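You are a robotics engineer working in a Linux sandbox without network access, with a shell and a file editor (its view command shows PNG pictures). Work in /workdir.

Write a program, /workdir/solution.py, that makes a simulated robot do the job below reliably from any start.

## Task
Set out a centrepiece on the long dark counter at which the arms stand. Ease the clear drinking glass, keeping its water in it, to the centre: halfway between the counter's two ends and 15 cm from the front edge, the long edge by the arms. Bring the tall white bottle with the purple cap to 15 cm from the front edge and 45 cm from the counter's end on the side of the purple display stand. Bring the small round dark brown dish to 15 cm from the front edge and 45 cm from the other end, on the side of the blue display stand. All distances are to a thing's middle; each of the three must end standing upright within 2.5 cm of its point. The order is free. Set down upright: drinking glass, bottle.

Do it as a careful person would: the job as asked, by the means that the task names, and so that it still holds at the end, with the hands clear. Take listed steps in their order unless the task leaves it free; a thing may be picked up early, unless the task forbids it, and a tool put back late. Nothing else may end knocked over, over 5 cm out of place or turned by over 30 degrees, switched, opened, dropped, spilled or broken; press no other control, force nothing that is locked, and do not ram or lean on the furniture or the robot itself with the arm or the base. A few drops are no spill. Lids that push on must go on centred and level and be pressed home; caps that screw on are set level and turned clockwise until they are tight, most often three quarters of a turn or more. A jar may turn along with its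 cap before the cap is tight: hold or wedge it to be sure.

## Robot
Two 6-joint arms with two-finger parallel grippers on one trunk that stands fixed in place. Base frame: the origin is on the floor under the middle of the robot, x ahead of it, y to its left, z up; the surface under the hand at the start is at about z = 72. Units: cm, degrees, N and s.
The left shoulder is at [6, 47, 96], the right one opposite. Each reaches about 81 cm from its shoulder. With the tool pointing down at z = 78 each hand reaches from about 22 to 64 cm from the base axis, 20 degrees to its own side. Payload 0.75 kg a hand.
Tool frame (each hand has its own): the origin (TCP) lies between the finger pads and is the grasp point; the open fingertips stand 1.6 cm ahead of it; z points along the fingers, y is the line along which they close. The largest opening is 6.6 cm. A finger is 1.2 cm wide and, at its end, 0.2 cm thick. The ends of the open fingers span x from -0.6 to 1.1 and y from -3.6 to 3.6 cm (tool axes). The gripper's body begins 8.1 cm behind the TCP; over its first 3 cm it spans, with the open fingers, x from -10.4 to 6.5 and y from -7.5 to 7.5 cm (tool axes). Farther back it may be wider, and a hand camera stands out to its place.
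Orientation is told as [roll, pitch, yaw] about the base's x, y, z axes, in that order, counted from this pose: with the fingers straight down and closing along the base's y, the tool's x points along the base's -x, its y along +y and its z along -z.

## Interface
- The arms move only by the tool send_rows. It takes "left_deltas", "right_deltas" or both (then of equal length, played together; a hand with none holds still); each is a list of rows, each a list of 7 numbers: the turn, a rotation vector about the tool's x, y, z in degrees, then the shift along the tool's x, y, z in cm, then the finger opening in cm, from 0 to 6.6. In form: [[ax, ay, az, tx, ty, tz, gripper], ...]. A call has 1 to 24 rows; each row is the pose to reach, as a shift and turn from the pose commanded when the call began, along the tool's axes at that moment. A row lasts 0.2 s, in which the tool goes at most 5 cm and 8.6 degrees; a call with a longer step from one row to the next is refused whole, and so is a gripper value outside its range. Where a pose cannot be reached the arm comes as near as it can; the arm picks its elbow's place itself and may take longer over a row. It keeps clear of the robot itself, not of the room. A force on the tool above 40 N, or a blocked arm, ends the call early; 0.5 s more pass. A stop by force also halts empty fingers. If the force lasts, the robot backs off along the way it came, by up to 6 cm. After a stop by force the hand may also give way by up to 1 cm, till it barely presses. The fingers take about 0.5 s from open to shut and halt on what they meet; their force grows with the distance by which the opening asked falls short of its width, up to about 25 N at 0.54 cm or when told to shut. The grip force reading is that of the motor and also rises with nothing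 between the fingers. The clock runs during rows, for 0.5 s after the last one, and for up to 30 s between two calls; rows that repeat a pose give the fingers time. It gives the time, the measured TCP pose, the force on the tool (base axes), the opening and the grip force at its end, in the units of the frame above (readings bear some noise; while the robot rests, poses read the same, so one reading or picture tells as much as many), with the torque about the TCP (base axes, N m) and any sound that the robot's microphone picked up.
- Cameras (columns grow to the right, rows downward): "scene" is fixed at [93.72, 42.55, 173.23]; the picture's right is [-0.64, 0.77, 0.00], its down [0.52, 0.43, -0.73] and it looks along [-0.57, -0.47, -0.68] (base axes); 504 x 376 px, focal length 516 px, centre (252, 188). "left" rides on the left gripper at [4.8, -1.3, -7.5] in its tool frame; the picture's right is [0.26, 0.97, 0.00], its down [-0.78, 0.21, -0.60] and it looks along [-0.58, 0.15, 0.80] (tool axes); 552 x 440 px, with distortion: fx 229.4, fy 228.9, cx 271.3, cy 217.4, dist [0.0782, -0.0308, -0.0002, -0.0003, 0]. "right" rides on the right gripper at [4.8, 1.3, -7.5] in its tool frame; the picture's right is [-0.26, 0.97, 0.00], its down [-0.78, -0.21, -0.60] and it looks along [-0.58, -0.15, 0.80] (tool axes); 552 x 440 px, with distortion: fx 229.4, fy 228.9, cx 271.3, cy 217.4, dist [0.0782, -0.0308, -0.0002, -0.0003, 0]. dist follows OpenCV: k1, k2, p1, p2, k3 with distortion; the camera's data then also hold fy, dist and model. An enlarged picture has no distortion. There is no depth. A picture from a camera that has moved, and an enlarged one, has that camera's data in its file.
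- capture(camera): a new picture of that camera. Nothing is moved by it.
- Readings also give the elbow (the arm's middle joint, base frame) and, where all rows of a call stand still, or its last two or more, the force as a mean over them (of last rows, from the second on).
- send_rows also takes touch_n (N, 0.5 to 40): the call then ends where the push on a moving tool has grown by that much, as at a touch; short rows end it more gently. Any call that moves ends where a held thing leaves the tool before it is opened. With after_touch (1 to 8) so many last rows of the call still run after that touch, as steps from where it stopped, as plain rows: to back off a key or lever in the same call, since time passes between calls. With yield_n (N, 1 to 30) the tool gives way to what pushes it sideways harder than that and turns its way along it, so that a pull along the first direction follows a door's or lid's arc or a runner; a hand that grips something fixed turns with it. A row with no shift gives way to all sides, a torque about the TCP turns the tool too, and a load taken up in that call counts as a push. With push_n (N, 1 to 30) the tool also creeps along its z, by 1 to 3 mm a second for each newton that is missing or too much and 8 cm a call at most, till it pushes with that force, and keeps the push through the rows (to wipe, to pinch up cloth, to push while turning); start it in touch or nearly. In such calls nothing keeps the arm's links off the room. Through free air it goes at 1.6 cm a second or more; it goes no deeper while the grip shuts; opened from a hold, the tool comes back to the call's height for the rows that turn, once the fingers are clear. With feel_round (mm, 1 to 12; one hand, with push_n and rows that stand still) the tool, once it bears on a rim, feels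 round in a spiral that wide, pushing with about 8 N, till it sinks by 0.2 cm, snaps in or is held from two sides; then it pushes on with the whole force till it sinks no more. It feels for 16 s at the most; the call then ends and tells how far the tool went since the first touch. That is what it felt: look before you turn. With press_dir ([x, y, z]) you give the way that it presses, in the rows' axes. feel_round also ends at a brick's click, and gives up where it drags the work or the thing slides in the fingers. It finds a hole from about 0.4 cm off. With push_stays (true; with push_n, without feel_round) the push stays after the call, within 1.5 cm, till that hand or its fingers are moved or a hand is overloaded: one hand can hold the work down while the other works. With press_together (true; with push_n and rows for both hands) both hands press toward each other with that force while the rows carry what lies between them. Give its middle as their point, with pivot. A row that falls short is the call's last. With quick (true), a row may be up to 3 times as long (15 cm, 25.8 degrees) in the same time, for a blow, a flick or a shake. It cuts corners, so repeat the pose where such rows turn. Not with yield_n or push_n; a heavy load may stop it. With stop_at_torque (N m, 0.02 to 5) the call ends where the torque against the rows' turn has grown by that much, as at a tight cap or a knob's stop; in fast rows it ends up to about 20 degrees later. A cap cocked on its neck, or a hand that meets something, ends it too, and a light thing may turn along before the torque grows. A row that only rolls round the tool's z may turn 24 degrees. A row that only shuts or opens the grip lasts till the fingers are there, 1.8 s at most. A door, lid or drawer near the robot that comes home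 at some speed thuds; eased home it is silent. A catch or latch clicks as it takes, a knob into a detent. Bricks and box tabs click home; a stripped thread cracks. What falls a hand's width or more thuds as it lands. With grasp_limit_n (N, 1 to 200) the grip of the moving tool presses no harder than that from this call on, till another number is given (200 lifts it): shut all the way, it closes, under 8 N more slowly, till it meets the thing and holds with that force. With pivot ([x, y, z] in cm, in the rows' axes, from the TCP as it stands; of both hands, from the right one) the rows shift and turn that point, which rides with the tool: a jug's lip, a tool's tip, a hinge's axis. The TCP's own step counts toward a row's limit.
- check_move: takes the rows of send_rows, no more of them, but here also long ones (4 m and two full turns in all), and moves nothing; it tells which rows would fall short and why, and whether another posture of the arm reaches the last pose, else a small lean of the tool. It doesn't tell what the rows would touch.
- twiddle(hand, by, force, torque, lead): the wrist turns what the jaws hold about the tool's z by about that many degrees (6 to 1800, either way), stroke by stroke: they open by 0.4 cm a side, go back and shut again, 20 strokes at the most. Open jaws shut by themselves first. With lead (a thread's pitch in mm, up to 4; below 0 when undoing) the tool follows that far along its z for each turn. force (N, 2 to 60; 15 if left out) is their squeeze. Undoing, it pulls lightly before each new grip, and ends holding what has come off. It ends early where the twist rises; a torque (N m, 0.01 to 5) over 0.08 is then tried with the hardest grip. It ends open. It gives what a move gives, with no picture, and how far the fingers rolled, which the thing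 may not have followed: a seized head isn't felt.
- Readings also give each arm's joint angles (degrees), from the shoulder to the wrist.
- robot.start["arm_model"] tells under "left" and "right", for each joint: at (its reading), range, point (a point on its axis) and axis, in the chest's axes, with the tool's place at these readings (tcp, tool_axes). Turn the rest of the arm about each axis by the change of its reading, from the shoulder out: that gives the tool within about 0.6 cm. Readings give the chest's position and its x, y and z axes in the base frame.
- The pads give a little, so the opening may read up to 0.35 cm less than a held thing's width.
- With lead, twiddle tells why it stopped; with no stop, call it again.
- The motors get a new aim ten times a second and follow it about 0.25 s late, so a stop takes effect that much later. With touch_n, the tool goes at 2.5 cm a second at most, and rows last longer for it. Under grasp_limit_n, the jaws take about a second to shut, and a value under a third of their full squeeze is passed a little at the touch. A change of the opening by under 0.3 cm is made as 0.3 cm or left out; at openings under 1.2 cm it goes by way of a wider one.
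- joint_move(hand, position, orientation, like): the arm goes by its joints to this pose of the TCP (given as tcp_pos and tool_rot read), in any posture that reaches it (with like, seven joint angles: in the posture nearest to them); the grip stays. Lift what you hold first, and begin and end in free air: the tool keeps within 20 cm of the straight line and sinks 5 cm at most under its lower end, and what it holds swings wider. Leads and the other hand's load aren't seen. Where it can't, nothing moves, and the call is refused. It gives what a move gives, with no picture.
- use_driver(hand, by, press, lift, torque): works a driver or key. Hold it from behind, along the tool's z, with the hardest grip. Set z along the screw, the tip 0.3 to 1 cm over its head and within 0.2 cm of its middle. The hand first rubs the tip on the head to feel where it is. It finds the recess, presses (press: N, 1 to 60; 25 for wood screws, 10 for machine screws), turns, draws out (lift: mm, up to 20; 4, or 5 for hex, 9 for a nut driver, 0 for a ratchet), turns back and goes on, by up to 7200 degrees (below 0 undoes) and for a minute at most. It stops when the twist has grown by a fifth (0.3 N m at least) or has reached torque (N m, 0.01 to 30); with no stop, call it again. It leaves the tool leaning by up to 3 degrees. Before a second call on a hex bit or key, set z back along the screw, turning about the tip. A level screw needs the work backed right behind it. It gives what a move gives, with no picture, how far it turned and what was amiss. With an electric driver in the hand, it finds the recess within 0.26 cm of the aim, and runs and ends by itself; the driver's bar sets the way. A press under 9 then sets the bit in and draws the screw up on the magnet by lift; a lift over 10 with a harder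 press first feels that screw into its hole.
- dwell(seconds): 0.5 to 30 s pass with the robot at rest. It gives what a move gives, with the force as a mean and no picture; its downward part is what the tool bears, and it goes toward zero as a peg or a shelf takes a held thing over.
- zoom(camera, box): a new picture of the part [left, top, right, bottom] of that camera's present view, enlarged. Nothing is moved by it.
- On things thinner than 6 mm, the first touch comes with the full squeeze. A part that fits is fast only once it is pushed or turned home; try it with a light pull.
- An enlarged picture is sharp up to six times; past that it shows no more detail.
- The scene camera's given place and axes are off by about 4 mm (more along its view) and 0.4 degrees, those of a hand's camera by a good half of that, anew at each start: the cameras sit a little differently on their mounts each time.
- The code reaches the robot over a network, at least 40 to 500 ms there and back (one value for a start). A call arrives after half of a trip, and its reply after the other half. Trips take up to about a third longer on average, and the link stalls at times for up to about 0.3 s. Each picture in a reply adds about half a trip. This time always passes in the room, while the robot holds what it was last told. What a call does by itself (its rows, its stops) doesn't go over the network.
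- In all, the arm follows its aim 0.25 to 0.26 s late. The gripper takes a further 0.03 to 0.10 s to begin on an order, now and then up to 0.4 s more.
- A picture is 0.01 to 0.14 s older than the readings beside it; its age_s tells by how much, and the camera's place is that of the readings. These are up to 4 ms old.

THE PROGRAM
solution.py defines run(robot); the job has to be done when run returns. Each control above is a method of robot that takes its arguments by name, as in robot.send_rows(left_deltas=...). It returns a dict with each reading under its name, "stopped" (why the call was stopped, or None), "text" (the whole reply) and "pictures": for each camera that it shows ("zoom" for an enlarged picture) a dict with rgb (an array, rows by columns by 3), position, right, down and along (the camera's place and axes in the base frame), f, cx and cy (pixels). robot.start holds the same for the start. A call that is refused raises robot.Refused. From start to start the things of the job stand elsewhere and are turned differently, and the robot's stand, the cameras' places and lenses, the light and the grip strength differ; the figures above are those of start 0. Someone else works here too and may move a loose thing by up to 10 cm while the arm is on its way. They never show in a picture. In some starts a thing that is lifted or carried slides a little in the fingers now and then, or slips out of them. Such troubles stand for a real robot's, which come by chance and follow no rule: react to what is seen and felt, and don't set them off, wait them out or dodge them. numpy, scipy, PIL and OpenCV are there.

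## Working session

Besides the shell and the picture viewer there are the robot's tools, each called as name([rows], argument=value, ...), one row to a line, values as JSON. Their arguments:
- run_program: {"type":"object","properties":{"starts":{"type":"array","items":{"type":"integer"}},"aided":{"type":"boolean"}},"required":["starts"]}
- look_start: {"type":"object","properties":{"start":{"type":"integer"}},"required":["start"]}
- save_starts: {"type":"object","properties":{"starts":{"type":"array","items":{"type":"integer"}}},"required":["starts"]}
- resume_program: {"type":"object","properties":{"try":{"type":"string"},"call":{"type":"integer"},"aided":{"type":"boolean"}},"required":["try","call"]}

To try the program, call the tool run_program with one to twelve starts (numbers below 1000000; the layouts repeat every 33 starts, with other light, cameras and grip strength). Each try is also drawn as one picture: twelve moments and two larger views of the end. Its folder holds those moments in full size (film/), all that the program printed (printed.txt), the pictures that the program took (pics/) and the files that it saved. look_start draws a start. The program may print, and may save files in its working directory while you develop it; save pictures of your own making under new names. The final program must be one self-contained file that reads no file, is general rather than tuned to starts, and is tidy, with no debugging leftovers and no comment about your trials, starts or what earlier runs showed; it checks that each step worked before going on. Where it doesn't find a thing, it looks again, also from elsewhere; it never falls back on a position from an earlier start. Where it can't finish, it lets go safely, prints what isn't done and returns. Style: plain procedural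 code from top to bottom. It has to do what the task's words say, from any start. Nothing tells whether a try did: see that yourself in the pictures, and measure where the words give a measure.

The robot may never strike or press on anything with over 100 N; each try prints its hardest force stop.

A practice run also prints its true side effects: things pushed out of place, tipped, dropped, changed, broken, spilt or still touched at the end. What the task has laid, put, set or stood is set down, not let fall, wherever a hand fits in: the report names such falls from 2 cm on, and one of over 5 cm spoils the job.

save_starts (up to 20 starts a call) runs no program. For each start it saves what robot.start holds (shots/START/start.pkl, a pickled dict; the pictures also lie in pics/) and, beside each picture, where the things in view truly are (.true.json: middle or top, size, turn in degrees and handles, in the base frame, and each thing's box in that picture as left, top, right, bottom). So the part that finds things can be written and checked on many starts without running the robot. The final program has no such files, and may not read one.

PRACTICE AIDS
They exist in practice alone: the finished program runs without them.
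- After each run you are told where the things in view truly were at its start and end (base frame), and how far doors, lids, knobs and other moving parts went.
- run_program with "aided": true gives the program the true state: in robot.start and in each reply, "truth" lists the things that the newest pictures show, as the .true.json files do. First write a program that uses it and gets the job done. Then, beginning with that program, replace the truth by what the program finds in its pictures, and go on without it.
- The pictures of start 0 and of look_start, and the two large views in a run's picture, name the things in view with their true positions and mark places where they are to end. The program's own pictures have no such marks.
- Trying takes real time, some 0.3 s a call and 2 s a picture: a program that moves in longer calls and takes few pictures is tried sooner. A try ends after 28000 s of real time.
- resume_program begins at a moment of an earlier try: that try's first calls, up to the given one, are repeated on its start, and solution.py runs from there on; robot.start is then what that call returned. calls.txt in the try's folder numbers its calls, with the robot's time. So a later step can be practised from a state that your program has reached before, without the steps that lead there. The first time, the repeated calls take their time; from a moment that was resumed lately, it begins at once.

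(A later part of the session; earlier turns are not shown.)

run_program(starts=[30,31,32], aided=false)

```text
start 30: the program ran to its end; ended at 193 s after 219 calls; force stops 0; side effects: none; picture: runs/017_start30/film.png
truly, at the start (base frame, cm): drinking glass middle [35.9, -46.1, 78.2], turned 11.0 degrees; table top top [59.7, 0.0, 72.0], turned -90.0 degrees; lotion bottle middle [32.7, 21.9, 84.4], turned -60.0 degrees; small dish middle [35.1, -15.0, 73.6], turned 115.0 degrees; bottle cap middle [32.7, 21.9, 96.3], turned -60.0 degrees
truly, at the end (base frame, cm): drinking glass middle [38.9, 0.5, 78.2], turned 55.0 degrees; lotion bottle middle [38.9, 17.9, 84.4], turned -59.0 degrees; small dish middle [39.3, -17.4, 73.6], turned 131.0 degrees; bottle cap middle [38.9, 17.9, 96.3], turned -59.0 degrees; barcode scanner trigger middle [54.1, -57.5, 84.5], turned to -0.0 degrees (shut 0.0, open 12.0); barcode scanner middle [57.5, -57.5, 81.6], turned -90.0 degrees
truly, parts that move: barcode scanner trigger turns from 0 (shut) to 12 (open) degrees: -0 at the start, -0 to -0 on the way, -0 at the end; ink pad lid turns from 0 (shut) to 178 (open) degrees: 178 at the start, 178 to 178 on the way, 178 at the end; back half of the hundred years paperback turns from 0 (shut) to 178 (open) degrees: -0 at the start, -0 to -0 on the way, -0 at the end; back half of the business basics paperback turns from 0 (shut) to 178 (open) degrees: -0 at the start, -0 to -0 on the way, -0 at the end; front half of the school diaries paperback turns from 0 (shut) to 178 (open) degrees: -0 at the start, -0 to -0 on the way, -0 at the end; back half of the highland journeys paperback turns from 0 (shut) to 178 (open) degrees: -0 at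 the start, -0 to -0 on the way, -0 at the end; back half of the world letters paperback turns from 0 (shut) to 178 (open) degrees: -0 at the start, -0 to -0 on the way, -0 at the end
Done: the bottle stands 0.5 cm from its point.
Done: the dish stands 0.6 cm from its point.
Done: the glass stands 0.2 cm from its point.

start 31: the program ran to its end; ended at 201 s after 212 calls; force stops 0; side effects: none; picture: runs/017_start31/film.png
truly, at the start (base frame, cm): drinking glass middle [45.6, -35.9, 78.2], turned 174.0 degrees; table top top [59.8, -5.0, 72.0], turned -90.0 degrees; lotion bottle middle [41.8, 20.1, 84.4], turned -55.0 degrees; small dish middle [30.7, -33.8, 73.6], turned 28.0 degrees; bottle cap middle [41.8, 20.1, 96.3], turned -55.0 degrees; sponge middle [53.0, -52.0, 73.6]; barcode scanner middle [57.5, -62.5, 81.6], turned -90.0 degrees
truly, at the end (base frame, cm): drinking glass middle [39.2, -5.5, 78.2], turned -154.0 degrees; table top top [59.8, -5.0, 72.0], turned -90.0 degrees; lotion bottle middle [39.2, 13.5, 84.4], turned -63.0 degrees; small dish middle [39.2, -22.4, 73.6], turned 61.0 degrees; bottle cap middle [39.2, 13.5, 96.3], turned -63.0 degrees; barcode scanner trigger middle [54.1, -62.5, 84.5], turned to -0.0 degrees (shut 0.0, open 12.0)
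truly, parts that move: barcode scanner trigger turns from 0 (shut) to 12 (open) degrees: -0 at the start, -0 to -0 on the way, -0 at the end; ink pad lid turns from 0 (shut) to 178 (open) degrees: 178 at the start, 178 to 178 on the way, 178 at the end; back half of the hundred years paperback turns from 0 (shut) to 178 (open) degrees: -0 at the start, -0 to -0 on the way, -0 at the end; back half of the business basics paperback turns from 0 (shut) to 178 (open) degrees: -0 at the start, -0 to -0 on the way, -0 at the end; front half of the school diaries paperback turns from 0 (shut) to 178 (open) degrees: -0 at the start, -0 to -0 on the way, -0 at the end; back half of the highland journeys paperback turns from 0 (shut) to 178 (open) degrees: -0 at the start, -0 to -0 on the way, -0 at the end
Done: the bottle stands 1.1 cm from its point.
Done: the dish stands 0.4 cm from its point.
Done: the glass stands 0.6 cm from its point.

start 32: the program ran to its end; ended at 178 s after 201 calls; force stops 0; side effects: none; picture: runs/017_start32/film.png
truly, at the start (base frame, cm): drinking glass middle [41.7, -18.6, 78.2], turned 53.0 degrees; table top top [54.7, 0.0, 72.0], turned -90.0 degrees; lotion bottle middle [28.1, 15.2, 84.4], turned 82.0 degrees; small dish middle [28.2, -24.8, 73.6], turned -42.0 degrees; bottle cap middle [28.1, 15.2, 96.3], turned 82.0 degrees; sponge middle [48.0, -47.0, 73.6]; barcode scanner middle [52.5, -57.5, 81.6], turned -90.0 degrees
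truly, at the end (base frame, cm): drinking glass middle [34.4, 0.2, 78.2], turned 78.0 degrees; table top top [54.7, 0.0, 72.0], turned -90.0 degrees; lotion bottle middle [34.7, 16.8, 84.4], turned 90.0 degrees; small dish middle [34.2, -17.3, 73.6], turned -41.0 degrees; bottle cap middle [34.7, 16.8, 96.3], turned 90.0 degrees; barcode scanner trigger middle [49.1, -57.5, 84.5], turned to -0.0 degrees (shut 0.0, open 12.0); barcode scanner middle [52.5, -57.5, 81.6], turned -90.0 degrees
truly, parts that move: barcode scanner trigger turns from 0 (shut) to 12 (open) degrees: -0 at the start, -0 to -0 on the way, -0 at the end; ink pad lid turns from 0 (shut) to 178 (open) degrees: 178 at the start, 178 to 178 on the way, 178 at the end; back half of the hundred years paperback turns from 0 (shut) to 178 (open) degrees: -0 at the start, -0 to -0 on the way, -0 at the end; back half of the business basics paperback turns from 0 (shut) to 178 (open) degrees: -0 at the start, -0 to -0 on the way, -0 at the end; front half of the school diaries paperback turns from 0 (shut) to 178 (open) degrees: -0 at the start, -0 to -0 on the way, -0 at the end; back half of the writing handbook hardback turns from 0 (shut) to 178 (open) degrees: -0 at the start, -0 to -0 on the way, -0 at the end; back half of the highland journeys paperback turns from 0 (shut) to 178 (open) degrees: -0 at the start, -0 to -0 on the way, -0 at the end; back half of the world letters paperback turns from 0 (shut) to 178 (open) degrees: -0 at the start, -0 to -0 on the way, -0 at the end
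Done: the bottle stands 0.5 cm from its point.
Done: the dish stands 0.2 cm from its point.
Done: the glass stands 0.3 cm from its point.
```

View /workdir/runs/016_start27/film.png

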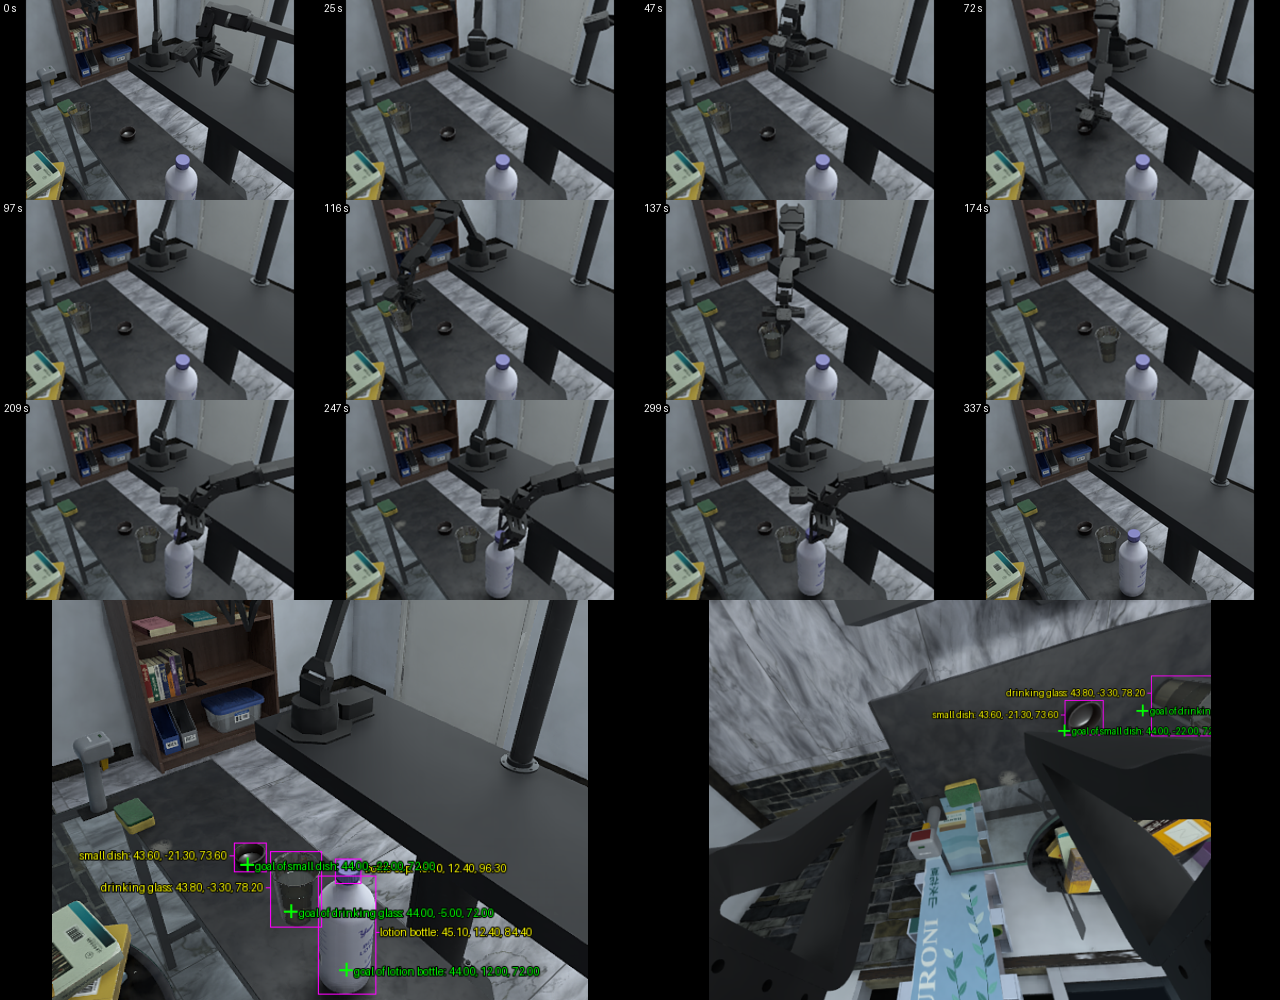

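```bash
cd /workdir; python - <<'E'
import numpy as np
R={20:(34,-5,33.2,-4.8,33.8,11.9,34.7,-22.2),21:(34,-5,34,-4.3,33.7,12.4,34.1,-22),22:(39,0,39.1,-.5,38.4,17.5,39.5,-17.4),
23:(44,-10,43.5,-9.7,44.5,7,44.2,-27),24:(39,0,39.6,-.4,38.5,17.2,39.6,-17.4),25:(44,-10,43.6,-9.2,44.1,7,44,-26.6),
26:(44,0,43.7,-.7,44.2,17.5,44.1,-18.1),27:(44,-5,43.8,-3.3,45.1,12.4,43.6,-21.3),28:(39,-5,39.4,-4.5,39.1,11.9,39.3,-21.7),
29:(44,-5,43.7,-5.4,43.8,12,43.7,-22.6),30:(39,0,38.9,.5,38.9,17.9,39.3,-17.4),31:(39,-5,39.2,-5.5,39.2,13.5,39.2,-22.4),32:(34,0,34.4,.2,34.7,16.8,34.2,-17.3)}
for s,(x,y,*p) in R.items(): print(s,np.round(np.linalg.norm(np.reshape(p,(3,2))-[[x,y],[x,y+17],[x,y-17]],axis=1),1))
E
md5sum solution.py runs/016_start20/solution.py runs/017_start32/solution.py; grep -c "shifted\|did not" runs/01[67]_*/printed.txt | grep -v ":0"; grep -niE "truth|pickle|open\(|start [0-9]|trial|debug" solution.py
```

```text
20 [0.8 0.2 0.7]
21 [0.7 0.5 0.1]
22 [0.5 0.8 0.6]
23 [0.6 0.5 0.2]
24 [0.7 0.5 0.7]
25 [0.9 0.1 0.4]
26 [0.8 0.5 1.1]
27 [1.7 1.2 0.8]
28 [0.6 0.1 0.4]
29 [0.5 0.2 0.7]
30 [0.5 0.9 0.5]
31 [0.5 1.5 0.4]
32 [0.4 0.7 0.4]
797c97a0537aa7c85587fcb4160f2357  solution.py
797c97a0537aa7c85587fcb4160f2357  runs/016_start20/solution.py
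797c97a0537aa7c85587fcb4160f2357  runs/017_start32/solution.py
runs/016_start20/printed.txt:1
runs/016_start21/printed.txt:1
runs/016_start26/printed.txt:1
runs/016_start27/printed.txt:1
runs/016_start28/printed.txt:1
```

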